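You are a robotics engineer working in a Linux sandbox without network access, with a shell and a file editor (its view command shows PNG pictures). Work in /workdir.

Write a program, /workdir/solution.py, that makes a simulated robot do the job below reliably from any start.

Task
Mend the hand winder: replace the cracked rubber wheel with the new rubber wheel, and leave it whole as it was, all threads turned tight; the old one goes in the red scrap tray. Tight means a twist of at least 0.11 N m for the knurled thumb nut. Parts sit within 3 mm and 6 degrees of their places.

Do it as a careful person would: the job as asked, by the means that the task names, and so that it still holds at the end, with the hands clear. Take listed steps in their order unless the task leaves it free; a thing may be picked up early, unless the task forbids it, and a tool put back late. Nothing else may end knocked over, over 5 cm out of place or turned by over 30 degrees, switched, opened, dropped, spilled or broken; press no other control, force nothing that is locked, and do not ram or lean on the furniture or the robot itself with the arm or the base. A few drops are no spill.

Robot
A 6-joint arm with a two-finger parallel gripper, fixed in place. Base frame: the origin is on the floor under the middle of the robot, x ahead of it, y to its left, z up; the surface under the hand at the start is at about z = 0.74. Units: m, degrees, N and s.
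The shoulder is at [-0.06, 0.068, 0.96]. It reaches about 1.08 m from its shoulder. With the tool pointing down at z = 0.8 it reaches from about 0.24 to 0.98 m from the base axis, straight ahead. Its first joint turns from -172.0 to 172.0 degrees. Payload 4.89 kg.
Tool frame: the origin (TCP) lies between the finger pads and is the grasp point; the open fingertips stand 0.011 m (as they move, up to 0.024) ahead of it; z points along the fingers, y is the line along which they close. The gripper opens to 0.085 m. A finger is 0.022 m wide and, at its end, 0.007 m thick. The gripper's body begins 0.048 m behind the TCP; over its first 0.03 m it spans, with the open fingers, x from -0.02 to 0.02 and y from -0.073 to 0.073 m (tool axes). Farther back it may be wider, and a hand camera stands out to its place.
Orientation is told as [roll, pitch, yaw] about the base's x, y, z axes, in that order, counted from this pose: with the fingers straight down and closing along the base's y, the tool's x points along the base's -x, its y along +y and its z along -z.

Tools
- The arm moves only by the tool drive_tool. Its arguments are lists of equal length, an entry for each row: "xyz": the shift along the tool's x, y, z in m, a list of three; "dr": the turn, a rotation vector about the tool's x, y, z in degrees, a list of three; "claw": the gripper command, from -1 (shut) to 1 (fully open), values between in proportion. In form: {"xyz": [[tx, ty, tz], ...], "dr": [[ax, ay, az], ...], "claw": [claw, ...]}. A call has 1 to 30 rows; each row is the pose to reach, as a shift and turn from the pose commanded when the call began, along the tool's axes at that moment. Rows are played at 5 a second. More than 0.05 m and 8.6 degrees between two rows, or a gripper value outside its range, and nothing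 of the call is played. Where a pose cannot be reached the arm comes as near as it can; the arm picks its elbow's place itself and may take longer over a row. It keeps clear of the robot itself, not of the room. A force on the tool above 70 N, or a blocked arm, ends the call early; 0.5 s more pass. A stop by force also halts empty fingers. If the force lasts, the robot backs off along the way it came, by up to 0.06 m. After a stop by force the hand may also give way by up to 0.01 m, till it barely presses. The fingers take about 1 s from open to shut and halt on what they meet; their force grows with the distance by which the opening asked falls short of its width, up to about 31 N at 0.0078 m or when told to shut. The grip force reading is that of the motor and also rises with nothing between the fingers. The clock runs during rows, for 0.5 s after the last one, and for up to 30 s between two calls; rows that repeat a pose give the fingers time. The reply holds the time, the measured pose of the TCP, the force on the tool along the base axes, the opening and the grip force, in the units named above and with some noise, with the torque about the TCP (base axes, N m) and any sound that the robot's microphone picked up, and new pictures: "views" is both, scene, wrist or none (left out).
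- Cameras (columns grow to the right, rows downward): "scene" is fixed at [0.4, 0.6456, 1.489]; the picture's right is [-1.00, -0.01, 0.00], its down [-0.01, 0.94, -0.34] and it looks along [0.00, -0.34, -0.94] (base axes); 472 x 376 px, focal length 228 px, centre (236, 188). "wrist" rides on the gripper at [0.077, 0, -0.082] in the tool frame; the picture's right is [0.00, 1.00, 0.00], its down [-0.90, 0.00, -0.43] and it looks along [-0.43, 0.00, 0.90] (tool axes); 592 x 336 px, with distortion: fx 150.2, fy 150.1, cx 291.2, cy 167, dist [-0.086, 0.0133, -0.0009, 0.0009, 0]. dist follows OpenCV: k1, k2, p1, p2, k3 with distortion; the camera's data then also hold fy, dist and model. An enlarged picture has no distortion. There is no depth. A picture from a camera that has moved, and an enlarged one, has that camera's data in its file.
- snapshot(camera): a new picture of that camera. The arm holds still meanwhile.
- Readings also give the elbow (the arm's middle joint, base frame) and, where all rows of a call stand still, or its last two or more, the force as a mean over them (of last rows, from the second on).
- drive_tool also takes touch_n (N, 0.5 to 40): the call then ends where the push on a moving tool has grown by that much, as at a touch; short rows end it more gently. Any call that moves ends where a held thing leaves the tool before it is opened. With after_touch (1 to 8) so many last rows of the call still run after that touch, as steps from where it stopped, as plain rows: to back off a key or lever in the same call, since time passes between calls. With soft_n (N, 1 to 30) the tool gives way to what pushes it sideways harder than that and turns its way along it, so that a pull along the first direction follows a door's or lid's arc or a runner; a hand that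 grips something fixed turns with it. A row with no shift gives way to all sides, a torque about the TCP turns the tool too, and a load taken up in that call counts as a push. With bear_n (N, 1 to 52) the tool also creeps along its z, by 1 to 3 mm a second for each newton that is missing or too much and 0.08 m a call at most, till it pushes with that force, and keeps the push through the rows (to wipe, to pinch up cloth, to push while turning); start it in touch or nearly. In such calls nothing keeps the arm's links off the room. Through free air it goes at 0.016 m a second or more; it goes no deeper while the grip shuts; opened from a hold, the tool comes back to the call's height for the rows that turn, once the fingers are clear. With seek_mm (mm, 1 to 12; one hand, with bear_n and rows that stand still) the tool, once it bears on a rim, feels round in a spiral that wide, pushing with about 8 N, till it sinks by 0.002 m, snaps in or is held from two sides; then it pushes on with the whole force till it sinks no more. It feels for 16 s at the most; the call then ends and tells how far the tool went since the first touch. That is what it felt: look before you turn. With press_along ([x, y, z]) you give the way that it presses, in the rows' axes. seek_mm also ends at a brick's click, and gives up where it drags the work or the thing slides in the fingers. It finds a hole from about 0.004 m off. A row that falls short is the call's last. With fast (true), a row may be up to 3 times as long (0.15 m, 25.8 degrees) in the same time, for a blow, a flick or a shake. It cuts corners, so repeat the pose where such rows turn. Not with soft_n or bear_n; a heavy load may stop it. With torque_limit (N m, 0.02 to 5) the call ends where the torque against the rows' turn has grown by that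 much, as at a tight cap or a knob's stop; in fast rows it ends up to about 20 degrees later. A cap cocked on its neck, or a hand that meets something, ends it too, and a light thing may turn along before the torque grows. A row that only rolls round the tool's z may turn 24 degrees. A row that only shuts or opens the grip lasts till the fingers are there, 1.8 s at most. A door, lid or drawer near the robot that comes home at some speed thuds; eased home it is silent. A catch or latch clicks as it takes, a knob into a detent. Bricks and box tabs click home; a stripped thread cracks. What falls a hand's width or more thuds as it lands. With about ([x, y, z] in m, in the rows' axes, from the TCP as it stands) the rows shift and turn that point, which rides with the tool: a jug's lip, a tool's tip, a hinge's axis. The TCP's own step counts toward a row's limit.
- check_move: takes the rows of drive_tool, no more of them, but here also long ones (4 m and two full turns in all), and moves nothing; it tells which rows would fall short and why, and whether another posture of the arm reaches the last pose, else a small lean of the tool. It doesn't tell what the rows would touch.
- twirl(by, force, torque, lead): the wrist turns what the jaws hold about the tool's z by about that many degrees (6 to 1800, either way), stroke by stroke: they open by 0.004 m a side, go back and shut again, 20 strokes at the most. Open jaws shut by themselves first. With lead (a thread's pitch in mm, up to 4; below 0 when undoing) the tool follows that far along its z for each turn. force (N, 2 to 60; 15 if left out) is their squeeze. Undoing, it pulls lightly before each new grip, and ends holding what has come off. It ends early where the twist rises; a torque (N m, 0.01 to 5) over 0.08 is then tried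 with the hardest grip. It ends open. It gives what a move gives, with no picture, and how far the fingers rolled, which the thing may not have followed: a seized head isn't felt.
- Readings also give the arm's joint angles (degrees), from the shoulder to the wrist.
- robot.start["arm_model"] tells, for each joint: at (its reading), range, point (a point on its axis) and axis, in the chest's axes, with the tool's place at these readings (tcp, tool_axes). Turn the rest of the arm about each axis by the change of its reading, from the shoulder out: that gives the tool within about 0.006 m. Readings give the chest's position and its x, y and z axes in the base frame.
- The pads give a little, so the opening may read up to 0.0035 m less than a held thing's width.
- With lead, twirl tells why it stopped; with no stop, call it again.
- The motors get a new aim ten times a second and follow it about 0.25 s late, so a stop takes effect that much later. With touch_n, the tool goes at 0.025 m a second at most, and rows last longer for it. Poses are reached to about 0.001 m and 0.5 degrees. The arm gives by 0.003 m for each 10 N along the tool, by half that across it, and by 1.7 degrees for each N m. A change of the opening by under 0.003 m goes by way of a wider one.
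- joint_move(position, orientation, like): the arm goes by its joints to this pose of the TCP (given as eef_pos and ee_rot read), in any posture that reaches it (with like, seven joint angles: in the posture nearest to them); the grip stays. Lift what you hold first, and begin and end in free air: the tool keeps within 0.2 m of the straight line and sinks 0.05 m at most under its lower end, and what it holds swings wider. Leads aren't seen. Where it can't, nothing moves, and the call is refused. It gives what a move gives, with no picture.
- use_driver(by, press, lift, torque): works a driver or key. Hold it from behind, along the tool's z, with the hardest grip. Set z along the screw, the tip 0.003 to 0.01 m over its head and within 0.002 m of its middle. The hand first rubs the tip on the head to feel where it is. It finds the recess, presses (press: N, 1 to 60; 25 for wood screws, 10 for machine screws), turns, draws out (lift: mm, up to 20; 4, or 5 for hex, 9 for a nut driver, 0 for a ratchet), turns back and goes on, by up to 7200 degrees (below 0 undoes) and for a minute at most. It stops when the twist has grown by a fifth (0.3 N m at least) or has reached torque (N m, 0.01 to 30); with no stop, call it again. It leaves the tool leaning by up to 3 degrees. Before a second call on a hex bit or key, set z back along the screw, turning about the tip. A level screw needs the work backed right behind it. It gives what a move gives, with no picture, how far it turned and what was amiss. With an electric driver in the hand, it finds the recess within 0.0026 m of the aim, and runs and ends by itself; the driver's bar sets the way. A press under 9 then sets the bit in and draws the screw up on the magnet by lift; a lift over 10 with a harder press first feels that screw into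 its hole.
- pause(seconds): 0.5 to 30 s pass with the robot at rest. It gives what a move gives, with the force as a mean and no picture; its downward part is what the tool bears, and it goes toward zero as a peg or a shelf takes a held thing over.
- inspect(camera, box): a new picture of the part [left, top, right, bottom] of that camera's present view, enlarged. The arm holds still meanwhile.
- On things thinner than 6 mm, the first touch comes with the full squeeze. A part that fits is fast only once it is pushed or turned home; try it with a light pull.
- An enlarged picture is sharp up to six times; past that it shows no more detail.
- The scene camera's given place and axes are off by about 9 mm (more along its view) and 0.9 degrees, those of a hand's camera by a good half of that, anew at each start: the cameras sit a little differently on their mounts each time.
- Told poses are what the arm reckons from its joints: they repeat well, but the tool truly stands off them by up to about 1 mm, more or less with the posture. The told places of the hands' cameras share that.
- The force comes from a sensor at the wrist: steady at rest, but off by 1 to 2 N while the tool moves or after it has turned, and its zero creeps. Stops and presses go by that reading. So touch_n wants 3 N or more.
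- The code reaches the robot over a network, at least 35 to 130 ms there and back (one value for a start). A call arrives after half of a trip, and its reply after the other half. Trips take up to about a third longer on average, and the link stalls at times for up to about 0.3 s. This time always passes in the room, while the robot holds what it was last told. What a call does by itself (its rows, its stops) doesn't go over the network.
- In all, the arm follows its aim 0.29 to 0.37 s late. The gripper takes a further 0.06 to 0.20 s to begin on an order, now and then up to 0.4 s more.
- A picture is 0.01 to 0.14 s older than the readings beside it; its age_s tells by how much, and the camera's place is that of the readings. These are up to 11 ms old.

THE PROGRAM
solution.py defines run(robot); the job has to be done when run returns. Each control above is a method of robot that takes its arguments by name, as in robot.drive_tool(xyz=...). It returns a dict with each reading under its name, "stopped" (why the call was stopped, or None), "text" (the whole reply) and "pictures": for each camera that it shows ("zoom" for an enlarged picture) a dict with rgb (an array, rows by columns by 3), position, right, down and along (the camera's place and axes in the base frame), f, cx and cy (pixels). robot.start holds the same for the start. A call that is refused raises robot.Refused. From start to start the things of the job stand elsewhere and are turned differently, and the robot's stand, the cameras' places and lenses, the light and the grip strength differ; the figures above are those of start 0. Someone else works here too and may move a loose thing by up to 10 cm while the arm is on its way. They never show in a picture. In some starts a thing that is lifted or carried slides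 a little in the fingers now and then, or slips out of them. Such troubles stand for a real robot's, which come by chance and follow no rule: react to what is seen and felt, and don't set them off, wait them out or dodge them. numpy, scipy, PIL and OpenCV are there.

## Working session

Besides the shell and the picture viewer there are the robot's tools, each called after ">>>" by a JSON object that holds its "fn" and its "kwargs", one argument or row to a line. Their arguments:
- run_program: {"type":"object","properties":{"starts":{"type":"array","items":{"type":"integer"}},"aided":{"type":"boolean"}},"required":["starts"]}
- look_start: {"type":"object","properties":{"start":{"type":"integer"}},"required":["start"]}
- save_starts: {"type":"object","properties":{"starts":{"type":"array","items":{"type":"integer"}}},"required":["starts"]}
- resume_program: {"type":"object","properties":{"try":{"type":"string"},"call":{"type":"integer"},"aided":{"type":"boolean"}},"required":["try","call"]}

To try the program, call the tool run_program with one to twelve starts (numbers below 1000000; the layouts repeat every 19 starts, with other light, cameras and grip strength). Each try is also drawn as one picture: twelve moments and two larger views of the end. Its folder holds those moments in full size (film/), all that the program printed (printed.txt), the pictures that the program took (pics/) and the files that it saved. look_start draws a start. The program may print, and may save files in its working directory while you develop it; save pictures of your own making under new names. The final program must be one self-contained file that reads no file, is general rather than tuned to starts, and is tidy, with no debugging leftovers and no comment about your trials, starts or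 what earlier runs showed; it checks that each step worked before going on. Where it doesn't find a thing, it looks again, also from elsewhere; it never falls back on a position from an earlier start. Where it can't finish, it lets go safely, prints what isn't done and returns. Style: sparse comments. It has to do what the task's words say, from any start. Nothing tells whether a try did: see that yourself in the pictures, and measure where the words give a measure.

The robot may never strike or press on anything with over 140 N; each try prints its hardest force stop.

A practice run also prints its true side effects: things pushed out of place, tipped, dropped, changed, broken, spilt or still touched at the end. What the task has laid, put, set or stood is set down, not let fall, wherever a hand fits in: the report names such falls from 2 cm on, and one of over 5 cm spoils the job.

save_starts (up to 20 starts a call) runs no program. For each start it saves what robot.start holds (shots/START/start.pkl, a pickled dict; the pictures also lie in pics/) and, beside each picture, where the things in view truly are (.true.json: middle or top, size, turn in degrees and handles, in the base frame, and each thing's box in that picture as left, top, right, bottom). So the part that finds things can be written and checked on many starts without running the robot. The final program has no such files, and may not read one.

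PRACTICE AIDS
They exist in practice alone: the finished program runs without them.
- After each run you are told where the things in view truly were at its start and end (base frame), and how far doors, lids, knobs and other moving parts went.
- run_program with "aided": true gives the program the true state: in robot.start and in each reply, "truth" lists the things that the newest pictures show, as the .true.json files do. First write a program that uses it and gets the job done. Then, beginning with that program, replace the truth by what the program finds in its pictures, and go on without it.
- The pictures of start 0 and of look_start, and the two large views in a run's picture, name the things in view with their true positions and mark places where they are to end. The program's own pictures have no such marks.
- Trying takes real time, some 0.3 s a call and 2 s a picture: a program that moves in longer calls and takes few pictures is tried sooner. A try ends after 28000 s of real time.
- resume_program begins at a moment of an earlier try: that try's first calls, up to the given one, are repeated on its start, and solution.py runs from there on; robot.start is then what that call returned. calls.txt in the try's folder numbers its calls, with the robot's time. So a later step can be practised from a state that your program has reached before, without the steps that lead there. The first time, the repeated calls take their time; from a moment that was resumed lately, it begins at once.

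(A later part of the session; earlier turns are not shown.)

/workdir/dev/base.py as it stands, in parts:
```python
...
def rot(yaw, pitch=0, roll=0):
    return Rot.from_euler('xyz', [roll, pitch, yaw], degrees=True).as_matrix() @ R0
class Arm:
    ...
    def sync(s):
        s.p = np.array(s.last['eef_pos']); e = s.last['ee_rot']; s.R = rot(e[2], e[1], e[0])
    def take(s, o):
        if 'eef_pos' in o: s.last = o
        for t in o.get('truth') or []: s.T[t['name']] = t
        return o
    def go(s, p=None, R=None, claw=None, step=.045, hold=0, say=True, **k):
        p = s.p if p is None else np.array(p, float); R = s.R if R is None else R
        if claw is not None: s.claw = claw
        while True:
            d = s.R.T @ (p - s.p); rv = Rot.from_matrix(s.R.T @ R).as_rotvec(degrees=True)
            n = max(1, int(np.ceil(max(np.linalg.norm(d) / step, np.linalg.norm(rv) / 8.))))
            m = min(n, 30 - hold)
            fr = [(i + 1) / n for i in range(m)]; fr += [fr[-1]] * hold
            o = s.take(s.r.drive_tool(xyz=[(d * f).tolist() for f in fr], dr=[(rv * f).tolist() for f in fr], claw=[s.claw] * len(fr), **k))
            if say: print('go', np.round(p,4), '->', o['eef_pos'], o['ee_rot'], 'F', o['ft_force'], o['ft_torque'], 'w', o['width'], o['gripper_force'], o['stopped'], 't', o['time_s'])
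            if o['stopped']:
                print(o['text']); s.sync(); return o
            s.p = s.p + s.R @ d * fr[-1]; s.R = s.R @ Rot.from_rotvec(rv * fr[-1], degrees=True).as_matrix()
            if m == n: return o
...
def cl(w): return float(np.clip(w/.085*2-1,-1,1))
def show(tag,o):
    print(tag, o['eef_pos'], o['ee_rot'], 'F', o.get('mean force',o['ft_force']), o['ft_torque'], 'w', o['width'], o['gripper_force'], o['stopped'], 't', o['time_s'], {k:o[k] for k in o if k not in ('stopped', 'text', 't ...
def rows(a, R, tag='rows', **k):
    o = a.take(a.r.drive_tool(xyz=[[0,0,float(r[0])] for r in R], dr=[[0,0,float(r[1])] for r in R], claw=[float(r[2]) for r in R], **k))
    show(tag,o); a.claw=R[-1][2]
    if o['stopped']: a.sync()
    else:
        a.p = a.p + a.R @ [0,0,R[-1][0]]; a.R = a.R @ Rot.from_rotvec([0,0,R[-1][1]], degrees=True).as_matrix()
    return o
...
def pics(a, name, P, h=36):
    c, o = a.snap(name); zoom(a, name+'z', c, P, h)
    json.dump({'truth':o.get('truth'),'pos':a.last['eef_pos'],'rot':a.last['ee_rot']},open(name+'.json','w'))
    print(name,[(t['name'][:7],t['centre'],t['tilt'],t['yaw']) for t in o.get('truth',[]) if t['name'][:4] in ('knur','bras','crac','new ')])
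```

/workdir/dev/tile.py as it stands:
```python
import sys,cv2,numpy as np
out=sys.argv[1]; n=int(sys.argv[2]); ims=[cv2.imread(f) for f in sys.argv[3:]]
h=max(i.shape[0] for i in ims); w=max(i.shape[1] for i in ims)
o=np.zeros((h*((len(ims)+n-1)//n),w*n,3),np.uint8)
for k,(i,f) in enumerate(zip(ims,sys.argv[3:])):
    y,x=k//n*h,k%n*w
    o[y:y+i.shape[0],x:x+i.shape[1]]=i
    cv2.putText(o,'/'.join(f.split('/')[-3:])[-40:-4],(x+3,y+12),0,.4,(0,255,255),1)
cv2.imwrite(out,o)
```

```bash
cd /workdir/runs/006_start4; grep -v -E '^(time_s|eef|ee_rot|ft_|mean|width|grip|joint|chest|elbow|stopped)' printed.txt | cut -c1-200; python3 /workdir/dev/tile.py /workdir/v/a.png 3 cal0z.png cal1z.png cal3z.png nutheldz.png nuttablez.png bob0z.png bob1z.png bob2z.png bobtablez.png;  python3 /workdir/dev/tile.py /workdir/v/b.png 3 old0z.png old1z.png old2z.png oldtrayz.png spin0z.png spin1z.png sidez.png sidebz.png oldtray.png
```

```text
go [0.534 0.5   0.9  ] -> [0.5342, 0.5, 0.8995] [-0.2, 0.2, 89.9] F [3.1, -2.6, 3.3] [0.27, 0.58, -0.01] w 0.0404 0.0 None t 3.1
go [0.534 0.617 0.85 ] -> [0.5341, 0.6167, 0.8494] [-0.1, -0.1, -180.0] F [4.4, -3.8, 4.4] [0.36, 0.83, 0.0] w 0.0404 0.1 None t 6.7
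cal0 [('new rub', [0.459, 0.42, 0.746], 0, -160.0), ('brass b', [0.534, 0.617, 0.775], 0, 0.0), ('knurled', [0.534, 0.617, 0.788], 0, 0.0), ('cracked', [0.534, 0.617, 0.763], 0, 0.0)]
go [0.534 0.617 0.85 ] -> [0.5341, 0.6167, 0.8494] [0.0, 0.1, 90.1] F [3.0, -2.6, 2.9] [0.24, 0.58, 0.0] w 0.0404 0.1 None t 10.5
cal1 [('brass b', [0.534, 0.617, 0.775], 0, 0.0), ('knurled', [0.534, 0.617, 0.788], 0, 0.0), ('cracked', [0.534, 0.617, 0.763], 0, 0.0)]
go [0.534 0.617 0.85 ] -> [0.5342, 0.6167, 0.8492] [-0.1, 0.0, 0.1] F [0.0, 0.1, -0.2] [-0.01, 0.01, -0.02] w 0.0404 0.0 None t 14.2
cal2 [('new rub', [0.459, 0.42, 0.746], 0, -160.0), ('brass b', [0.534, 0.617, 0.775], 0, 0.0), ('knurled', [0.534, 0.617, 0.788], 0, 0.0), ('cracked', [0.534, 0.617, 0.763], 0, 0.0)]
go [0.534 0.617 0.92 ] -> [0.5341, 0.6167, 0.9198] [-0.1, 0.0, 0.1] F [0.0, 0.1, -0.8] [0.0, 0.01, -0.03] w 0.0404 0.0 None t 16.1
cal3 [('new rub', [0.459, 0.42, 0.746], 0, -160.0), ('brass b', [0.534, 0.617, 0.775], 0, 0.0), ('knurled', [0.534, 0.617, 0.788], 0, 0.0), ('cracked', [0.534, 0.617, 0.763], 0, 0.0)]
go [0.534 0.617 0.826] -> [0.5342, 0.6166, 0.8259] [-0.1, 0.0, 0.1] F [0.3, 0.4, -0.2] [-0.06, 0.05, 0.0] w 0.0 29.6 None t 18.0
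go [0.534 0.617 0.826] -> [0.5342, 0.6176, 0.8259] [-0.1, 0.0, 0.1] F [0.2, -0.1, -0.4] [0.01, 0.03, 0.0] w 0.0 29.7 None t 19.4
go [0.534 0.617 0.826] -> [0.5343, 0.6167, 0.826] [-0.1, 0.0, 0.1] F [0.2, 0.2, -0.5] [-0.02, 0.05, 0.01] w 0.0 29.8 None t 20.7
go [0.534 0.617 0.826] -> [0.5334, 0.6175, 0.8261] [0.4, 0.0, -0.3] F [0.7, 0.0, 0.2] [0.02, 0.11, 0.01] w 0.0 29.9 None t 22.1
go [0.534 0.617 0.815] -> [0.5334, 0.6177, 0.8201] [0.4, 0.0, -0.3] F [0.1, 0.5, 0.3] [-0.05, 0.0, 0.0] w 0.0 29.7 stopped in row 10: the force on the tool changed by as much as was asked; the command
p [0.5334, 0.6177, 0.8201] [0.4, 0.0, -0.3] F [-0.1, 0.31, 0.0] [-0.02, -0.02, 0.0] w 0.0 29.8 None t 25.8 {}
go [0.534 0.617 0.83 ] -> [0.5336, 0.6165, 0.83] [-0.1, 0.0, -0.3] F [-0.4, 0.4, -1.2] [-0.06, -0.06, -0.02] w 0.0 29.9 None t 27.1
go [0.534 0.617 0.83 ] -> [0.5348, 0.6164, 0.8299] [-0.1, 0.0, 0.2] F [-0.1, 0.3, -0.7] [-0.06, 0.0, -0.01] w 0.0 29.5 None t 28.5
go [0.534 0.617 0.83 ] -> [0.5337, 0.6174, 0.8299] [-0.1, 0.0, 0.2] F [-0.2, 0.2, -0.8] [-0.04, -0.03, -0.01] w 0.0 29.3 None t 29.8
go [0.534 0.617 0.83 ] -> [0.5337, 0.6175, 0.83] [-0.1, 0.0, -0.3] F [-0.3, 0.1, -0.5] [-0.03, -0.04, -0.01] w 0.0 29.6 None t 31.1
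go [0.534 0.617 0.83 ] -> [0.5337, 0.6174, 0.83] [-0.1, 0.0, -0.3] F [-0.1, 0.3, -0.6] [-0.05, -0.02, -0.01] w 0.036 0.0 None t 32.7
go [0.534 0.617 0.808] -> [0.5334, 0.6174, 0.8083] [-0.1, 0.0, -0.3] F [-0.2, -0.1, -0.2] [0.01, -0.03, 0.0] w 0.036 0.1 None t 34.0
go [0.534 0.617 0.808] -> [0.5347, 0.6175, 0.8083] [0.4, 0.0, 0.2] F [-0.8, 0.6, -0.2] [-0.11, -0.11, 0.0] w 0.036 0.0 None t 35.4
go [0.534 0.617 0.808] -> [0.5335, 0.6164, 0.8073] [-0.1, 0.0, 0.2] F [-0.3, 0.5, -0.3] [-0.07, -0.03, 0.0] w 0.036 0.1 None t 36.7
go [0.534 0.617 0.808] -> [0.5346, 0.6165, 0.8084] [-0.1, 0.0, -0.3] F [-0.4, 0.5, 0.0] [-0.07, -0.05, -0.01] w 0.036 0.1 None t 38.0
shut [0.5346, 0.617, 0.8086] [-0.2, 0.0, -0.3] F [-0.5, -0.6, -0.29] [-0.06, -0.07, -0.01] w 0.0264 41.8 None t 40.0 {"joints allow a turn about the tool's z of": [130.0, -210.0]}
brk [0.5346, 0.617, 0.8086] [-0.2, 0.0, 0.4] F [-0.7, 0.2, -0.7] [-0.03, -0.07, -0.21] w 0.0264 42.3 None t 41.1 {"joints allow a turn about the tool's z of": [130.0, -210.0]}
brk [0.5346, 0.617, 0.8086] [-0.1, 0.0, 1.6] F [-0.7, 0.0, -0.4] [0.0, -0.06, -0.2] w 0.0264 41.9 None t 42.2 {"joints allow a turn about the tool's z of": [130.0, -210.0]}
brk [0.5346, 0.617, 0.8086] [-0.1, 0.0, 2.2] F [-0.4, 0.1, -0.5] [-0.01, -0.03, -0.21] w 0.0264 41.7 None t 43.4 {"joints allow a turn about the tool's z of": [130.0, -210.0]}
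brk [0.5346, 0.617, 0.8086] [-0.1, 0.0, 3.6] F [-0.3, 0.2, -0.2] [-0.02, -0.02, -0.2] w 0.0264 41.5 None t 44.5 {"joints allow a turn about the tool's z of": [130.0, -210.0]}
brk [0.5346, 0.617, 0.8086] [-0.1, 0.0, 4.2] F [-0.3, 0.1, -0.2] [-0.01, -0.03, -0.21] w 0.0264 41.9 None t 45.7 {"joints allow a turn about the tool's z of": [130.0, -210.0]}
brk [0.5346, 0.617, 0.8086] [-0.1, 0.0, 5.4] F [-0.5, -0.1, -0.4] [0.02, -0.04, -0.2] w 0.0264 41.8 None t 46.8 {"joints allow a turn about the tool's z of": [130.0, -210.0]}
stroke [0.5339, 0.6169, 0.809] [-0.1, 0.1, -178.1] F [4.34, -3.04, 2.47] [0.33, 0.75, -0.02] w 0.0264 41.9 None t 49.8 {"joints allow a turn about the tool's z of": [310.0, -30.0]}
back [0.5341, 0.6167, 0.8089] [0.1, -0.1, -0.4] F [-0.5, 0.0, -0.1] [-0.01, -0.06, 0.0] w 0.034 0.0 None t 53.1 {"joints allow a turn about the tool's z of": [130.0, -210.0]}
shut [0.534, 0.6169, 0.8088] [0.0, -0.1, -0.4] F [-0.35, 0.58, -0.21] [-0.02, -0.04, -0.01] w 0.0264 42.4 None t 54.8 {"joints allow a turn about the tool's z of": [130.0, -210.0]}
stroke0 [0.5346, 0.6168, 0.8093] [0.0, 0.0, 179.8] F [4.44, -2.35, 2.0] [0.27, 0.8, -0.01] w 0.0264 41.6 None t 57.7 {"joints allow a turn about the tool's z of": [310.0, -30.0]}
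back [0.5347, 0.6167, 0.8094] [-0.1, -0.2, -0.3] F [-0.3, 0.6, -0.6] [-0.08, -0.03, -0.01] w 0.034 0.1 None t 60.9 {"joints allow a turn about the tool's z of": [130.0, -210.0]}
shut [0.5347, 0.6168, 0.8095] [-0.1, -0.2, -0.4] F [-0.48, 0.63, -0.65] [-0.07, -0.04, -0.01] w 0.0264 42.5 None t 62.8 {"joints allow a turn about the tool's z of": [130.0, -210.0]}
stroke1 [0.534, 0.6169, 0.8102] [-0.1, -0.1, 179.7] F [4.13, -3.51, 2.38] [0.3, 0.75, 0.0] w 0.0264 41.9 None t 65.8 {"joints allow a turn about the tool's z of": [310.0, -30.0]}
back [0.5342, 0.617, 0.8098] [-0.1, -0.1, -0.3] F [-0.9, 0.0, -0.5] [-0.02, -0.13, 0.0] w 0.0336 0.1 None t 68.7 {"joints allow a turn about the tool's z of": [130.0, -210.0]}
shut [0.5342, 0.6169, 0.8099] [-0.1, -0.1, -0.2] F [-0.84, 0.06, -0.41] [-0.06, -0.11, 0.0] w 0.0264 42.0 None t 70.7 {"joints allow a turn about the tool's z of": [130.0, -210.0]}
stroke2 [0.5345, 0.6169, 0.8104] [-0.1, 0.0, 179.8] F [3.79, -3.1, 1.49] [0.28, 0.67, -0.01] w 0.0264 41.8 None t 73.6 {"joints allow a turn about the tool's z of": [310.0, -30.0]}
back [0.5338, 0.6168, 0.8101] [-0.3, -0.2, -0.4] F [-0.4, 0.7, -0.7] [-0.11, -0.05, -0.01] w 0.0336 0.0 None t 76.8 {"joints allow a turn about the tool's z of": [130.0, -210.0]}
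shut [0.534, 0.617, 0.8107] [-0.2, -0.2, -0.4] F [-0.62, 0.72, -0.46] [-0.05, -0.12, -0.01] w 0.0264 41.9 None t 79.1 {"joints allow a turn about the tool's z of": [130.0, -210.0]}
stroke3 [0.5345, 0.6167, 0.811] [-0.1, 0.1, 179.8] F [4.12, -3.15, 1.88] [0.39, 0.74, 0.0] w 0.0264 42.2 None t 82.2 {"joints allow a turn about the tool's z of": [310.0, -30.0]}
back [0.5343, 0.617, 0.811] [-0.2, -0.2, -0.2] F [-0.4, 0.0, -0.7] [-0.01, -0.04, -0.01] w 0.0336 0.0 None t 85.2 {"joints allow a turn about the tool's z of": [130.0, -210.0]}
shut [0.5342, 0.6167, 0.8109] [-0.1, -0.2, -0.2] F [-0.52, 0.43, -0.44] [-0.15, -0.09, 0.01] w 0.0264 41.7 None t 87.5 {"joints allow a turn about the tool's z of": [130.0, -210.0]}
stroke4 [0.5343, 0.6167, 0.8114] [-0.1, -0.1, 179.6] F [4.15, -3.22, 2.32] [0.35, 0.75, -0.01] w 0.0264 41.8 None t 90.5 {"joints allow a turn about the tool's z of": [310.0, -30.0]}
back [0.5345, 0.6167, 0.8117] [-0.1, 0.2, -0.2] F [-0.6, 0.4, -0.1] [-0.05, -0.09, -0.01] w 0.0336 0.1 None t 93.8 {"joints allow a turn about the tool's z of": [130.0, -210.0]}
shut [0.5346, 0.6168, 0.8117] [-0.1, 0.2, -0.2] F [-0.94, 0.44, 0.47] [-0.01, -0.08, -0.01] w 0.0264 41.9 None t 95.8 {"joints allow a turn about the tool's z of": [130.0, -210.0]}
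stroke5 [0.5342, 0.6168, 0.8122] [0.0, 0.1, 179.7] F [4.28, -2.95, 2.48] [0.31, 0.76, -0.01] w 0.0264 42.3 None t 98.7 {"joints allow a turn about the tool's z of": [310.0, -30.0]}
back [0.5347, 0.617, 0.8121] [-0.3, -0.2, -0.3] F [-1.0, -0.1, -0.7] [0.0, -0.13, -0.01] w 0.034 0.1 None t 101.9 {"joints allow a turn about the tool's z of": [130.0, -210.0]}
shut [0.5347, 0.6169, 0.8122] [-0.3, -0.2, -0.3] F [-0.8, -0.01, 0.57] [-0.02, -0.06, -0.01] w 0.0264 41.8 None t 103.8 {"joints allow a turn about the tool's z of": [130.0, -210.0]}
stroke6 [0.5341, 0.6168, 0.8129] [-0.2, 0.1, 179.7] F [4.78, -3.3, 3.1] [0.3, 0.76, -0.02] w 0.0264 41.6 None t 106.8 {"joints allow a turn about the tool's z of": [310.0, -30.0]}
back [0.5343, 0.617, 0.8126] [-0.1, -0.1, -0.3] F [-0.7, 0.2, -0.4] [-0.04, -0.1, 0.0] w 0.0336 0.1 None t 109.8 {"joints allow a turn about the tool's z of": [130.0, -210.0]}
shut [0.5344, 0.6168, 0.8127] [-0.1, -0.1, -0.3] F [-0.24, -0.04, -0.57] [-0.06, -0.04, -0.02] w 0.0264 41.6 None t 111.5 {"joints allow a turn about the tool's z of": [130.0, -210.0]}
stroke7 [0.5345, 0.6168, 0.8132] [-0.1, 0.0, 179.8] F [4.19, -3.3, 2.28] [0.34, 0.75, -0.01] w 0.0264 41.8 None t 114.5 {"joints allow a turn about the tool's z of": [310.0, -30.0]}
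back [0.5348, 0.6167, 0.8128] [-0.3, -0.2, -0.5] F [-0.5, 0.3, -0.7] [-0.06, -0.06, 0.0] w 0.0336 0.2 None t 117.4 {"joints allow a turn about the tool's z of": [130.0, -210.0]}
shut [0.5348, 0.6168, 0.8129] [-0.2, -0.2, -0.5] F [-0.39, 0.52, -0.71] [-0.06, -0.06, 0.0] w 0.0264 41.9 None t 119.4 {"joints allow a turn about the tool's z of": [130.0, -210.0]}
stroke8 [0.5339, 0.6169, 0.8132] [-0.1, 0.0, 179.7] F [4.13, -3.74, 2.09] [0.35, 0.75, -0.01] w 0.0264 41.8 None t 122.3 {"joints allow a turn about the tool's z of": [310.0, -30.0]}
back [0.5342, 0.6169, 0.8136] [-0.3, -0.2, -0.3] F [-0.1, 0.1, -0.9] [-0.03, 0.0, -0.01] w 0.0336 0.0 None t 125.7 {"joints allow a turn about the tool's z of": [130.0, -210.0]}
shut [0.5342, 0.617, 0.8137] [-0.3, -0.2, -0.3] F [-0.29, 0.46, -0.43] [-0.04, -0.01, -0.02] w 0.0264 42.0 None t 127.6 {"joints allow a turn about the tool's z of": [130.0, -210.0]}
stroke9 [0.5344, 0.6168, 0.8143] [-0.2, 0.1, 179.6] F [4.54, -2.9, 2.31] [0.3, 0.77, -0.02] w 0.0264 41.9 None t 130.6 {"joints allow a turn about the tool's z of": [310.0, -30.0]}
s9 [('new rub', [0.459, 0.42, 0.746], 0, -160.0), ('brass b', [0.534, 0.617, 0.775], 0, 0.0), ('knurled', [0.534, 0.617, 0.794], 0, -177.0), ('cracked', [0.534, 0.617, 0.763], 0, 0.0)]
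back [0.5346, 0.6171, 0.8141] [-0.2, -0.1, -0.1] F [-0.2, 0.2, -0.4] [-0.03, -0.02, -0.01] w 0.0336 0.1 None t 133.7 {"joints allow a turn about the tool's z of": [130.0, -210.0]}
shut [0.5345, 0.617, 0.814] [-0.2, -0.1, -0.1] F [-0.14, -0.13, -0.7] [0.01, -0.02, -0.01] w 0.0264 41.8 None t 135.7 {"joints allow a turn about the tool's z of": [130.0, -210.0]}
stroke10 [0.5342, 0.6168, 0.8152] [-0.1, -0.1, 179.8] F [4.25, -3.37, 3.75] [0.28, 0.8, -0.01] w 0.0264 41.9 None t 138.6 {"joints allow a turn about the tool's z of": [310.0, -30.0]}
s10 [('new rub', [0.459, 0.42, 0.746], 0, -160.0), ('brass b', [0.534, 0.617, 0.775], 0, 0.0), ('knurled', [0.534, 0.617, 0.795], 0, 3.0), ('cracked', [0.534, 0.617, 0.763], 0, 0.0)]
go [0.534 0.617 0.83 ] -> [0.5343, 0.6169, 0.8302] [-0.1, -0.1, 179.7] F [-0.2, -0.2, -1.0] [0.03, -0.03, 0.0] w 0.0264 42.1 None t 140.6
go [0.534 0.617 0.835] -> [0.5343, 0.6166, 0.8347] [0.0, 0.1, 89.9] F [-1.8, 0.4, -1.7] [-0.02, -0.32, 0.0] w 0.0264 42.1 None t 143.7
nutheld [('brass b', [0.534, 0.617, 0.775], 0, 0.0), ('knurled', [0.534, 0.616, 0.815], 0, -87.0), ('cracked', [0.534, 0.617, 0.763], 0, 0.0)]
go [0.56 0.52 0.83] -> [0.56, 0.5197, 0.8307] [0.0, 0.1, 89.9] F [-1.4, 1.0, -2.0] [-0.1, -0.25, 0.01] w 0.0264 41.7 None t 145.4
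go [0.56  0.52  0.773] -> [0.5601, 0.52, 0.7734] [0.0, 0.1, 90.0] F [-1.4, 0.4, -1.4] [-0.02, -0.26, 0.02] w 0.0264 41.7 None t 146.6
go [0.56 0.52 0.76] -> [0.5602, 0.5201, 0.7674] [0.0, 0.1, 90.0] F [0.0, -0.1, 0.0] [0.03, 0.0, 0.0] w 0.0264 42.2 stopped in row 10: the force on the tool changed by as much as was asked; the command
nutdown [('new rub', [0.459, 0.42, 0.746], 0, -160.0), ('brass b', [0.534, 0.617, 0.775], 0, 0.0), ('knurled', [0.56, 0.52, 0.748], 0, -87.0), ('cracked', [0.534, 0.617, 0.763], 0, 0.0)]
go [0.5602 0.5201 0.7674] -> [0.5602, 0.5201, 0.7674] [0.0, 0.1, 90.0] F [0.0, 0.0, 0.0] [0.0, -0.01, 0.0] w 0.0396 0.1 None t 150.8
go [0.56 0.52 0.83] -> [0.56, 0.5199, 0.8301] [0.0, 0.1, 90.0] F [-0.4, -0.1, -1.2] [0.01, -0.05, -0.01] w 0.0396 0.1 None t 152.3
nuttable [('new rub', [0.459, 0.42, 0.746], 0, -160.0), ('brass b', [0.534, 0.617, 0.775], 0, 0.0), ('knurled', [0.56, 0.52, 0.747], 0, -87.0), ('cracked', [0.534, 0.617, 0.763], 0, 0.0)]
go [0.534 0.617 0.83 ] -> [0.5342, 0.6168, 0.8299] [-0.2, 0.1, -0.2] F [-2.6, 2.7, -3.5] [-0.25, -0.53, 0.0] w 0.0396 0.1 None t 156.2
bob0 [('new rub', [0.459, 0.42, 0.746], 0, -160.0), ('brass b', [0.534, 0.617, 0.775], 0, 0.0), ('knurled', [0.56, 0.52, 0.747], 0, -87.0), ('cracked', [0.534, 0.617, 0.763], 0, 0.0)]
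go [0.534 0.617 0.794] -> [0.534, 0.6167, 0.794] [-0.2, 0.1, -0.2] F [-3.3, 2.9, -3.4] [-0.29, -0.6, 0.01] w 0.0396 0.0 None t 157.8
go [0.534 0.617 0.794] -> [0.5341, 0.6175, 0.7944] [0.3, 0.1, -0.2] F [-3.0, 2.8, -3.6] [-0.27, -0.56, -0.01] w 0.0396 0.0 None t 159.2
go [0.534 0.617 0.794] -> [0.5341, 0.6167, 0.7941] [-0.1, -0.3, 0.2] F [-3.3, 2.6, -3.5] [-0.26, -0.61, -0.01] w 0.0396 0.1 None t 160.6
go [0.534 0.617 0.794] -> [0.5341, 0.6167, 0.7941] [-0.1, -0.3, 0.2] F [-3.3, 2.6, -3.7] [-0.25, -0.61, 0.0] w 0.0396 0.1 None t 162.0
shut [0.5342, 0.6167, 0.794] [-0.1, 0.2, 0.2] F [-3.37, 2.49, -3.61] [-0.23, -0.63, 0.0] w 0.0248 41.5 None t 163.9 {"joints allow a turn about the tool's z of": [130.0, -210.0]}
bob1 [('new rub', [0.459, 0.42, 0.746], 0, -160.0), ('brass b', [0.534, 0.617, 0.775], 0, 0.0), ('knurled', [0.56, 0.52, 0.747], 0, -87.0), ('cracked', [0.534, 0.617, 0.763], 0, 0.0)]
go [0.534 0.617 0.83 ] -> [0.5343, 0.6167, 0.8297] [-0.1, 0.2, 0.2] F [0.3, 0.1, -0.2] [-0.02, 0.06, -0.02] w 0.0248 41.2 None t 167.3
bob2 [('new rub', [0.459, 0.42, 0.746], 0, -160.0), ('brass b', [0.534, 0.617, 0.811], 0, 0.0), ('knurled', [0.56, 0.52, 0.747], 0, -87.0), ('cracked', [0.534, 0.617, 0.763], 0, 0.0)]
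go [0.49 0.52 0.83] -> [0.4897, 0.5196, 0.8299] [0.1, 0.0, 89.9] F [3.7, -2.0, 2.7] [0.17, 0.68, 0.0] w 0.0248 42.1 None t 170.7
go [0.49  0.52  0.771] -> [0.4902, 0.5199, 0.771] [0.1, 0.0, 89.8] F [2.8, -2.4, 3.5] [0.22, 0.56, 0.0] w 0.0248 41.5 None t 171.8
go [0.49 0.52 0.76] -> [0.4904, 0.5198, 0.765] [0.1, 0.0, 89.8] F [0.1, 0.1, 0.1] [0.0, 0.01, 0.02] w 0.0248 41.2 stopped in row 9: the force on the tool changed by as much as was asked; the commanded
bobdown [('new rub', [0.459, 0.42, 0.746], 0, -160.0), ('brass b', [0.49, 0.52, 0.746], 1, 90.0), ('knurled', [0.56, 0.52, 0.747], 0, -87.0), ('cracked', [0.534, 0.617, 0.763], 0, 0.0)]
go [0.4904 0.5198 0.765 ] -> [0.4904, 0.5198, 0.765] [0.1, 0.0, 89.8] F [-0.2, 0.0, -0.3] [0.0, -0.04, 0.02] w 0.0424 0.1 None t 175.7
go [0.49 0.52 0.83] -> [0.4892, 0.5197, 0.8297] [0.1, 0.0, 89.8] F [-0.1, -0.3, -0.2] [0.04, -0.03, -0.02] w 0.0424 0.0 None t 177.3
bobtable [('new rub', [0.459, 0.42, 0.746], 0, -160.0), ('brass b', [0.49, 0.52, 0.746], 0, 90.0), ('knurled', [0.56, 0.52, 0.747], 0, -87.0), ('cracked', [0.534, 0.617, 0.763], 0, 0.0)]
go [0.534 0.617 0.83 ] -> [0.5329, 0.6169, 0.8303] [0.0, 0.0, 0.2] F [-3.4, 2.6, -3.5] [-0.25, -0.65, -0.01] w 0.0424 0.1 None t 181.1
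old0 [('new rub', [0.459, 0.42, 0.746], 0, -160.0), ('brass b', [0.49, 0.52, 0.746], 0, 90.0), ('knurled', [0.56, 0.52, 0.747], 0, -87.0), ('cracked', [0.534, 0.617, 0.763], 0, 0.0)]
go [0.534 0.617 0.78 ] -> [0.5329, 0.6174, 0.7803] [0.0, 0.0, 0.2] F [-2.8, 2.5, -3.3] [-0.24, -0.55, 0.0] w 0.0424 0.1 None t 182.9
go [0.534 0.617 0.78 ] -> [0.5337, 0.6167, 0.7798] [0.0, 0.0, 0.2] F [-3.1, 2.4, -3.2] [-0.21, -0.58, 0.0] w 0.0424 0.1 None t 184.2
go [0.534 0.617 0.78 ] -> [0.5337, 0.6167, 0.7799] [0.0, 0.0, -0.3] F [-2.8, 2.0, -3.1] [-0.17, -0.55, 0.0] w 0.0424 0.1 None t 185.6
go [0.534 0.617 0.78 ] -> [0.5351, 0.6179, 0.7796] [0.0, 0.0, 0.2] F [-3.1, 2.4, -3.4] [-0.22, -0.61, -0.01] w 0.0424 0.1 None t 186.9
shut [0.5353, 0.617, 0.78] [-0.1, 0.0, 0.2] F [-3.06, 1.33, -3.18] [-0.23, -0.64, 0.0] w 0.03 41.9 None t 188.9 {"joints allow a turn about the tool's z of": [130.0, -210.0]}
old1 [('new rub', [0.459, 0.42, 0.746], 0, -160.0), ('brass b', [0.49, 0.52, 0.746], 0, 90.0), ('knurled', [0.56, 0.52, 0.747], 0, -87.0), ('cracked', [0.534, 0.617, 0.763], 1, 1.0)]
go [0.534 0.617 0.83 ] -> [0.5345, 0.6173, 0.8301] [-0.1, 0.0, 0.2] F [0.1, -0.1, -1.0] [0.02, 0.02, -0.02] w 0.03 42.1 None t 193.2
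old2 [('new rub', [0.459, 0.42, 0.746], 0, -160.0), ('brass b', [0.49, 0.52, 0.746], 0, 90.0), ('knurled', [0.56, 0.52, 0.747], 0, -87.0), ('cracked', [0.533, 0.617, 0.813], 1, 1.0)]
go [0.664 0.482 0.83 ] -> [0.6649, 0.4826, 0.8302] [0.0, 0.1, 0.2] F [0.1, 0.2, -0.4] [-0.04, 0.02, -0.01] w 0.03 41.8 None t 195.2
go [0.664 0.482 0.774] -> [0.665, 0.4827, 0.7736] [-0.1, 0.0, 0.2] F [0.1, 0.1, -0.6] [-0.01, 0.02, 0.01] w 0.03 42.0 None t 196.3
go [0.664 0.482 0.76 ] -> [0.6651, 0.4829, 0.7679] [-0.1, 0.0, 0.2] F [0.3, 0.0, -0.1] [0.02, 0.01, 0.0] w 0.03 41.1 stopped in row 11: the force on the tool changed by as much as was asked; the comma
olddown [('knurled', [0.56, 0.52, 0.747], 0, -87.0), ('cracked', [0.664, 0.483, 0.751], 1, 1.0)]
go [0.6651 0.4829 0.7679] -> [0.665, 0.4829, 0.7679] [-0.1, 0.0, 0.2] F [-0.3, 0.0, 0.0] [0.0, -0.04, 0.0] w 0.0444 0.1 None t 200.6
go [0.664 0.482 0.83 ] -> [0.6638, 0.4817, 0.8297] [-0.1, 0.0, 0.2] F [0.1, -0.2, -0.6] [0.03, 0.02, -0.03] w 0.0444 0.1 None t 202.2
oldtray [('brass b', [0.49, 0.52, 0.746], 0, 90.0), ('knurled', [0.56, 0.52, 0.747], 0, -87.0), ('cracked', [0.664, 0.483, 0.75], 0, 1.0)]
go [0.534 0.617 0.84 ] -> [0.5341, 0.617, 0.84] [0.3, -0.1, -0.3] F [-0.1, -0.3, 0.0] [0.06, -0.02, 0.0] w 0.0444 0.1 None t 204.5
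spin0 [('new rub', [0.459, 0.42, 0.746], 0, -160.0), ('brass b', [0.49, 0.52, 0.746], 0, 90.0), ('knurled', [0.56, 0.52, 0.747], 0, -87.0), ('cracked', [0.664, 0.483, 0.75], 0, 1.0)]
go [0.534 0.557 0.83 ] -> [0.5348, 0.5565, 0.8298] [0.0, 0.0, 90.0] F [3.4, -2.4, 3.2] [0.22, 0.64, -0.02] w 0.0852 0.1 None t 207.9
go [0.534 0.557 0.8  ] -> [0.5337, 0.5568, 0.7998] [0.1, -40.0, 89.7] F [5.0, -3.8, 3.4] [0.08, 0.62, 0.57] w 0.0852 0.2 None t 210.0
spin1 [('brass b', [0.49, 0.52, 0.746], 0, 90.0), ('knurled', [0.56, 0.52, 0.747], 0, -87.0), ('cracked', [0.664, 0.483, 0.75], 0, 1.0)]
go [0.534 0.557 0.84 ] -> [0.5336, 0.5573, 0.8396] [-0.1, -0.3, 89.8] F [3.8, -2.9, 2.3] [0.28, 0.69, -0.03] w 0.0852 0.0 None t 212.0
go [0.525 0.46  0.78 ] -> [0.5249, 0.4602, 0.7794] [-0.1, -40.2, 89.7] F [5.2, -3.4, 3.9] [-0.02, 0.64, 0.59] w 0.0852 0.1 None t 214.2
side [('new rub', [0.459, 0.42, 0.746], 0, -160.0), ('brass b', [0.49, 0.52, 0.746], 0, 90.0), ('knurled', [0.56, 0.52, 0.747], 0, -87.0), ('cracked', [0.664, 0.483, 0.75], 0, 1.0)]
sideb [('new rub', [0.459, 0.42, 0.746], 0, -160.0), ('brass b', [0.49, 0.52, 0.746], 0, 90.0), ('knurled', [0.56, 0.52, 0.747], 0, -87.0), ('cracked', [0.664, 0.483, 0.75], 0, 1.0)]
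go [0.525 0.46  0.84 ] -> [0.5249, 0.4598, 0.8396] [-0.2, -0.4, 89.7] F [3.3, -3.4, 2.6] [0.36, 0.61, -0.03] w 0.0852 0.1 None t 216.6
```

View /workdir/v/a.png

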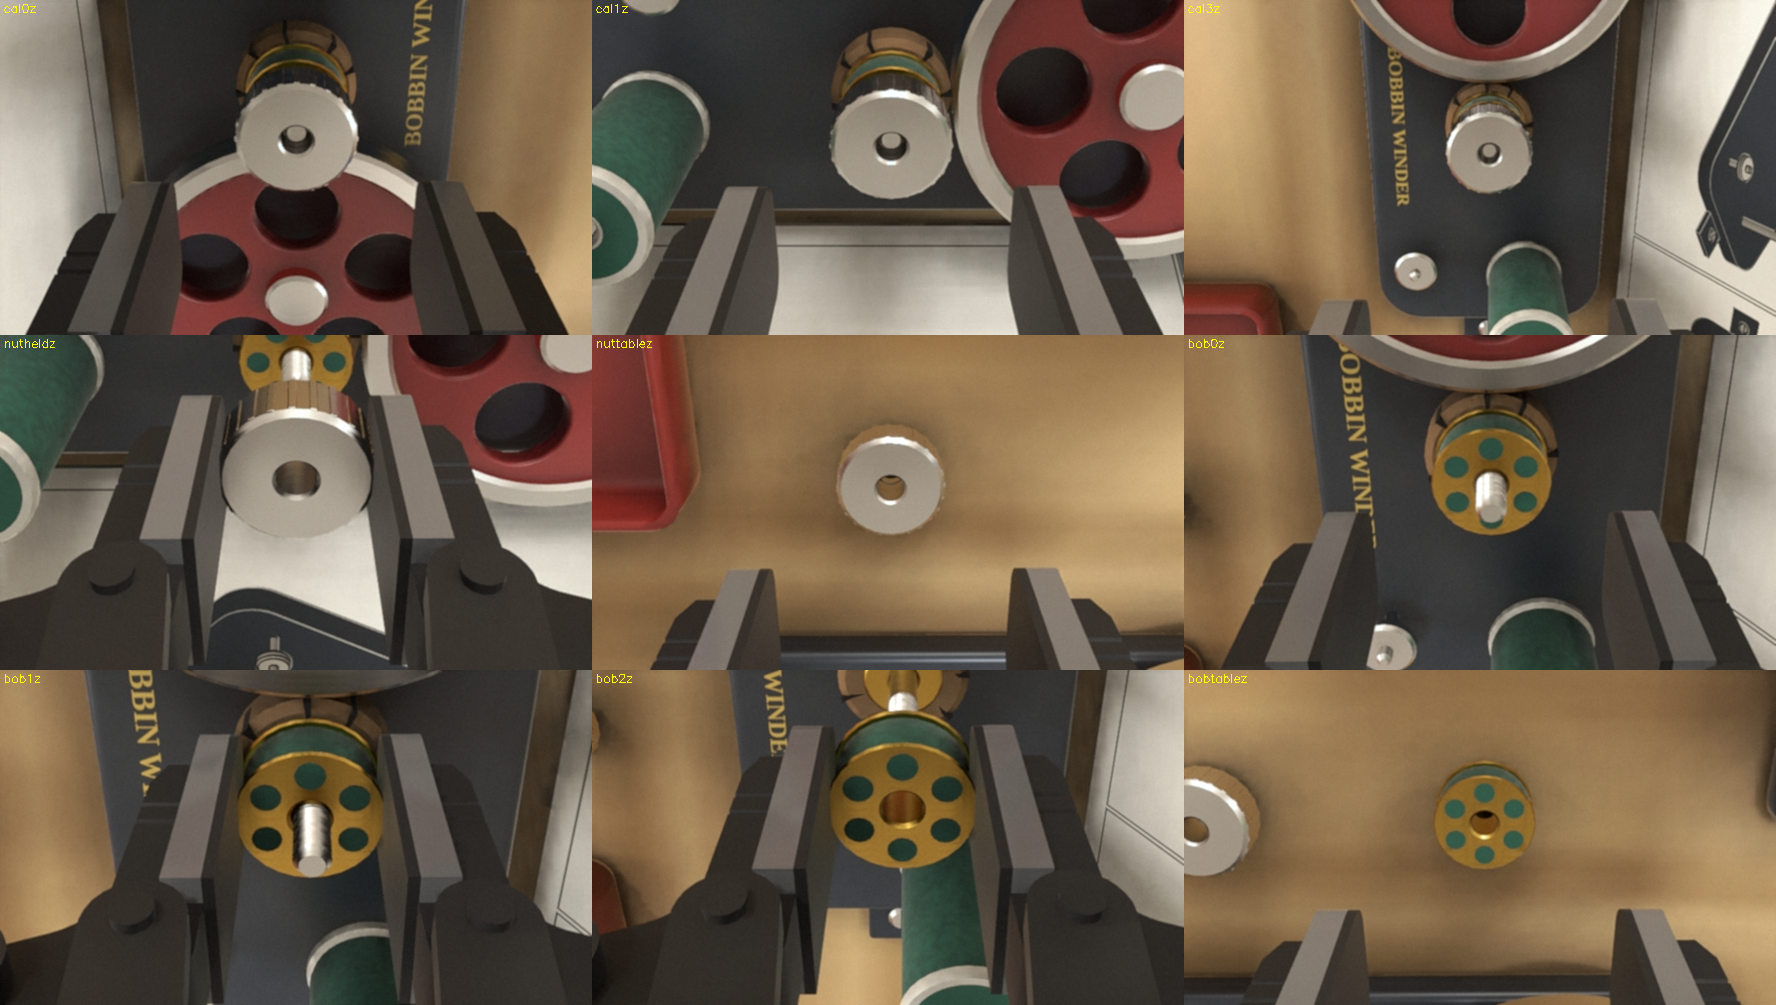

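View /workdir/v/b.png

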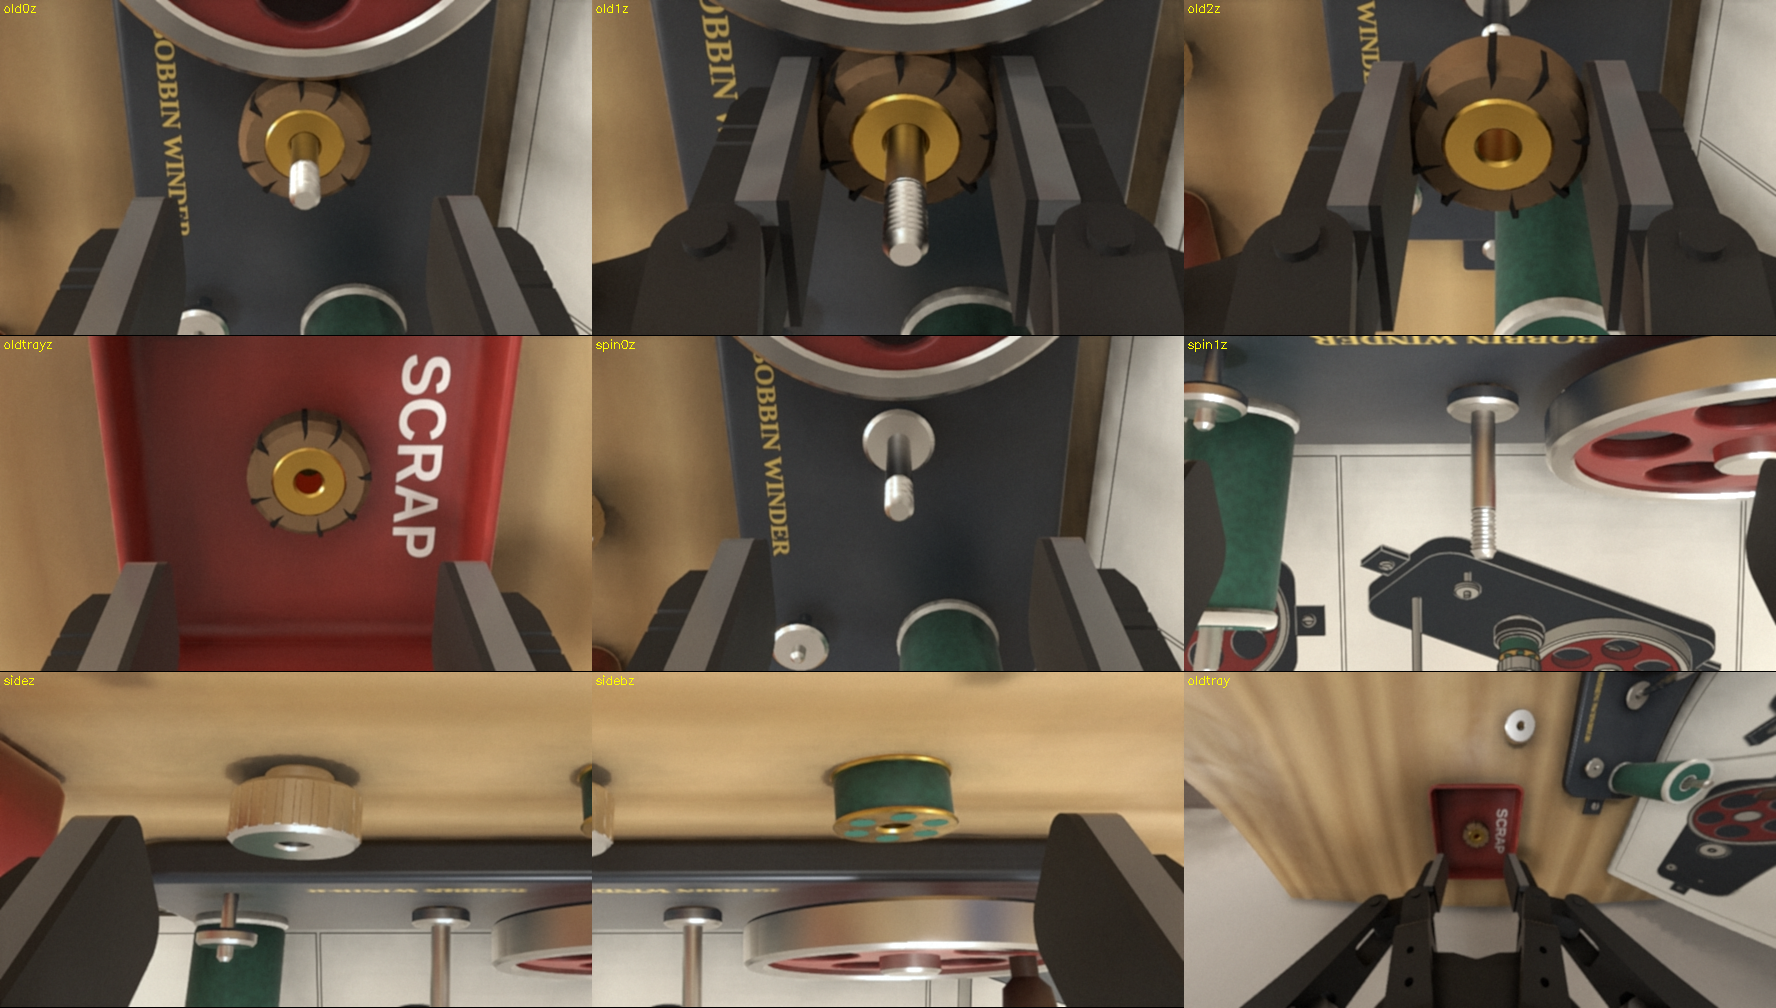

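```bash
cd /workdir; sed -i "s/print(o\['text'\]); s.sync()/s.sync()/; s/'truth','pictures')}/'truth','pictures',\"joints allow a turn about the tool's z of\")}/" dev/base.py; cat dev/base.py > solution.py; cat >> solution.py <<'EOF'
def run(robot):
    a = Arm(robot)
    N = np.array([0.534, 0.617, 0.])
    Z = lambda z: np.array([0,0,z])
    A=np.array([.56,.52,0]); B=np.array([.49,.52,0]); W=np.array([.459,.42,0])
    a.go(W+Z(.83), rot(0), claw=cl(.046), hold=2); pics(a,'newtable',W+Z(.752))
    a.go(W+Z(.7655),hold=2); rows(a, [(0,0,cl(.022))]*3, 'shut'); pics(a,'new1',W+Z(.752))
    a.go(W+Z(.83)); a.go(N+Z(.83),hold=2); pics(a,'new2',a.p-Z(.013))
    for off in (.0025,.0018,.0012):
        a.go(N+[off,0,.822],hold=2); a.go(N+[off,0,.808],step=.001,touch_n=5); pics(a,f'ins{off}',a.p-Z(.013))
        a.go(N+[off,0,.825])
    a.go(N+Z(.822),hold=2); a.go(N+Z(.776),step=.002,touch_n=6); pics(a,'newin',a.p-Z(.013))
    a.go(claw=cl(.042)); a.go(N+Z(.83),hold=2); pics(a,'newon',N+Z(.77))
    a.go(B+Z(.83)); a.go(B+Z(.7655),hold=2); rows(a, [(0,0,cl(.017))]*3, 'shut')
    a.go(B+Z(.83)); a.go(N+[.003,0,.83],hold=2); a.go(N+[.003,0,.820],hold=2)
    rows(a, [(0,0,cl(.017))]*3, 'seek', bear_n=6, seek_mm=4); a.sync(); print(a.last['text']); pics(a,'bobseek',a.p-Z(.013))
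    a.go(N+Z(.79),step=.002,touch_n=6); pics(a,'bobin',a.p-Z(.013))
    a.go(claw=cl(.04)); a.go(N+Z(.83),hold=2); pics(a,'bobon',N+Z(.78))
    a.go(A+Z(.83),rot(180)); a.go(A+Z(.7675),hold=2); OP, SH = cl(.034), cl(.018); rows(a, [(0,0,SH)]*3, 'shut')
    a.go(A+Z(.83)); a.go(N+Z(.83),hold=2); a.go(N+Z(.822),hold=2); a.go(N+Z(.808),step=.001,touch_n=5); pics(a,'nutin',a.p-Z(.013))
    rows(a, [(.001,0,SH)]*3,'press')
    for k in range(16):
        o=rows(a, [(0,22.5*(i+1),SH) for i in range(8)]+[(0,180,SH)]*3, f'stroke{k}', torque_limit=.08)
        if o['stopped']: break
        if k<2 or k==8:
            rows(a, [(-.003,0,SH)]*3,'pull'); pics(a,f't{k}',N+Z(.8)); rows(a, [(.003,0,SH)]*3,'unpull')
        rows(a, [(0,0,OP),(.0005,0,OP)]+[(.0005,-22.5*(i+1),OP) for i in range(8)]+[(.0005,-180,OP)]+[(.0005,-180,SH)]*3, 'back')
    pics(a,'tight0',N+Z(.796))
    for i in range(12):
        o=rows(a, [(0,4,SH)]*3,'more')
        if abs(o['ft_torque'][2])>.2: break
    pics(a,'tight1',N+Z(.796))
    rows(a, [(0,0,OP)]*3,'open'); rows(a, [(0,0,SH)]*3,'shut')
    for i in range(10): rows(a, [(0,-4,SH)]*3,'undo')
    rows(a, [(0,0,OP)]*3,'open')
    o=a.take(robot.twirl(by=180,force=25,torque=.18,lead=1)); a.sync(); show('twirl',o); pics(a,'tight2',N+Z(.796))
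    rows(a, [(0,0,SH)]*3,'shut')
    for i in range(2): rows(a, [(0,-2,SH)]*3,'undo')
    rows(a, [(0,0,OP)]*3,'open')
    a.go(N+Z(.85))
EOF
```

```text
(no output)
```

>>> {"fn": "resume_program", "kwargs": {
  "try": "006_start4",
  "call": 144,
  "aided": true
}}

```text
start 4: the program ran to its end; ended at 462 s after 141 calls; force stops 0; side effects: none; picture: runs/007_start4/film.png
truly, at the start (base frame, m): new rubber wheel middle [0.459, 0.42, 0.746], turned -160.0 degrees; brass bobbin middle [0.534, 0.617, 0.775], turned 0.0 degrees; knurled thumb nut middle [0.534, 0.617, 0.788], turned 0.0 degrees; cracked rubber wheel middle [0.534, 0.617, 0.763], turned 0.0 degrees; red scrap tray top [0.664, 0.482, 0.744], turned 180.0 degrees; red scrap tray middle [0.664, 0.482, 0.752], turned 0.0 degrees; blue spares tray middle [0.369, 0.482, 0.748], turned 0.0 degrees
truly, at the end (base frame, m): new rubber wheel middle [0.534, 0.617, 0.763], turned -163.0 degrees; brass bobbin middle [0.534, 0.617, 0.775], turned 90.0 degrees; knurled thumb nut middle [0.529, 0.545, 0.747], turned -137.0 degrees; cracked rubber wheel middle [0.664, 0.483, 0.75], turned 1.0 degrees; red scrap tray top [0.664, 0.482, 0.744], turned 180.0 degrees; winder reel middle [0.6, 0.631, 0.779], turned 180.0 degrees; winder crank middle [0.466, 0.617, 0.764], turned to 0.0 degrees (shut 0.0, open 360.0); winder leaflet middle [0.515, 0.767, 0.873], turned 0.0 degrees; red scrap tray middle [0.664, 0.482, 0.752], turned 0.0 degrees; blue spares tray middle [0.369, 0.482, 0.748], turned 0.0 degrees; green pattern dial middle [0.213, 0.535, 0.896], turned to -60.0 degrees (shut -60.0, open 60.0)
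truly, parts that move: winder crank turns from 0 (shut) to 360 (open) degrees: 0 at the start, 0 to 0 on the way, 0 at the end; green pattern dial turns from -60 (shut) to 60 (open) degrees: -60 at the start, -60 to -60 on the way, -60 at the end
pen [0.5524, 0.557, 0.7783] [0.4, 0.5, -5.2] F [-1.61, 1.8, -1.0] [-0.24, -0.37, 0.01] w 0.034 0.0 None t 435.0 {}
shut [0.5527, 0.557, 0.779] [0.4, 0.6, -5.2] F [-1.39, 2.08, -0.46] [-0.27, -0.3, -0.01] w 0.018 0.0 None t 436.5 {}
undo [0.5524, 0.5571, 0.7791] [0.4, 0.6, -1.6] F [-1.57, 1.67, -1.34] [-0.17, -0.29, 0.01] w 0.018 0.0 None t 437.9 {}
undo [0.5526, 0.5572, 0.779] [0.5, 0.6, 2.7] F [-1.5, 1.63, -1.13] [-0.19, -0.23, 0.0] w 0.018 0.1 None t 439.2 {}
undo [0.5527, 0.5574, 0.7787] [0.6, 0.6, 6.6] F [-0.59, 1.26, 0.08] [-0.1, -0.22, 0.0] w 0.018 0.2 None t 440.5 {}
undo [0.5517, 0.5568, 0.7785] [0.8, 0.2, 10.6] F [-1.27, 1.1, -1.22] [-0.02, -0.22, -0.01] w 0.018 0.2 None t 441.9 {}
undo [0.5518, 0.5569, 0.7785] [0.8, 0.3, 14.5] F [-1.08, 1.0, -1.29] [-0.06, -0.17, 0.01] w 0.018 0.1 None t 443.2 {}
undo [0.5518, 0.5569, 0.7786] [0.8, 0.2, 18.7] F [-0.67, 0.83, -1.03] [-0.08, -0.13, 0.0] w 0.018 0.1 None t 444.6 {}
undo [0.5518, 0.5569, 0.7786] [0.8, 0.2, 22.4] F [-0.92, 0.83, -0.99] [-0.07, -0.16, 0.0] w 0.018 0.0 None t 445.9 {}
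undo [0.5518, 0.5569, 0.7786] [0.8, 0.2, 26.6] F [-0.54, 0.66, -0.75] [-0.09, -0.12, 0.01] w 0.018 0.0 None t 447.2 {}
undo [0.5518, 0.5569, 0.7786] [0.8, 0.2, 30.3] F [-0.78, 0.22, -0.48] [0.0, -0.14, 0.0] w 0.018 0.0 None t 448.6 {}
undo [0.5518, 0.5569, 0.7786] [0.8, 0.2, 34.3] F [-0.29, 0.31, -0.24] [-0.06, -0.07, 0.0] w 0.018 0.0 None t 449.9 {}
open [0.5518, 0.5569, 0.7786] [0.8, 0.2, 34.8] F [-0.17, 0.37, -0.4] [-0.04, -0.04, 0.0] w 0.034 0.3 None t 451.6 {}
twirl [0.5518, 0.5569, 0.7786] [0.8, 0.2, 34.8] F [-0.02, 0.35, -0.69] [-0.05, -0.04, 0.0] w 0.0 32.3 the jaws are shut, and hold nothing t 454.5 {'fingers rolled': 0.0, 'strokes': 0}
tight2 [('new rub', [0.534, 0.617, 0.763], 0, -163.0), ('brass b', [0.534, 0.617, 0.775], 0, 90.0), ('knurled', [0.529, 0.545, 0.747], 0, -137.0), ('cracked', [0.664, 0.483, 0.75], 0, 1.0)]
shut [0.5518, 0.5569, 0.7786] [0.8, 0.2, 34.8] F [-0.2, 0.34, -0.63] [-0.04, -0.05, 0.0] w 0.018 0.1 None t 456.4 {}
undo [0.5518, 0.5569, 0.7786] [0.8, 0.2, 36.3] F [-0.48, 0.39, -0.42] [-0.08, -0.08, 0.0] w 0.018 0.1 None t 457.8 {}
undo [0.5522, 0.557, 0.7785] [0.6, 0.0, 38.5] F [-0.03, 0.26, -0.16] [-0.02, -0.04, 0.0] w 0.018 0.1 None t 459.1 {}
open [0.5521, 0.557, 0.7785] [0.6, 0.0, 38.5] F [-0.15, 0.15, -0.17] [0.02, -0.02, 0.0] w 0.034 0.1 None t 460.9 {}
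go [0.534 0.617 0.85 ] -> [0.5335, 0.6168, 0.8498] [0.5, 0.0, 38.5] F [-0.2, 0.0, -0.6] [0.01, -0.05, -0.01] w 0.034 0.0 None t 462.2
```

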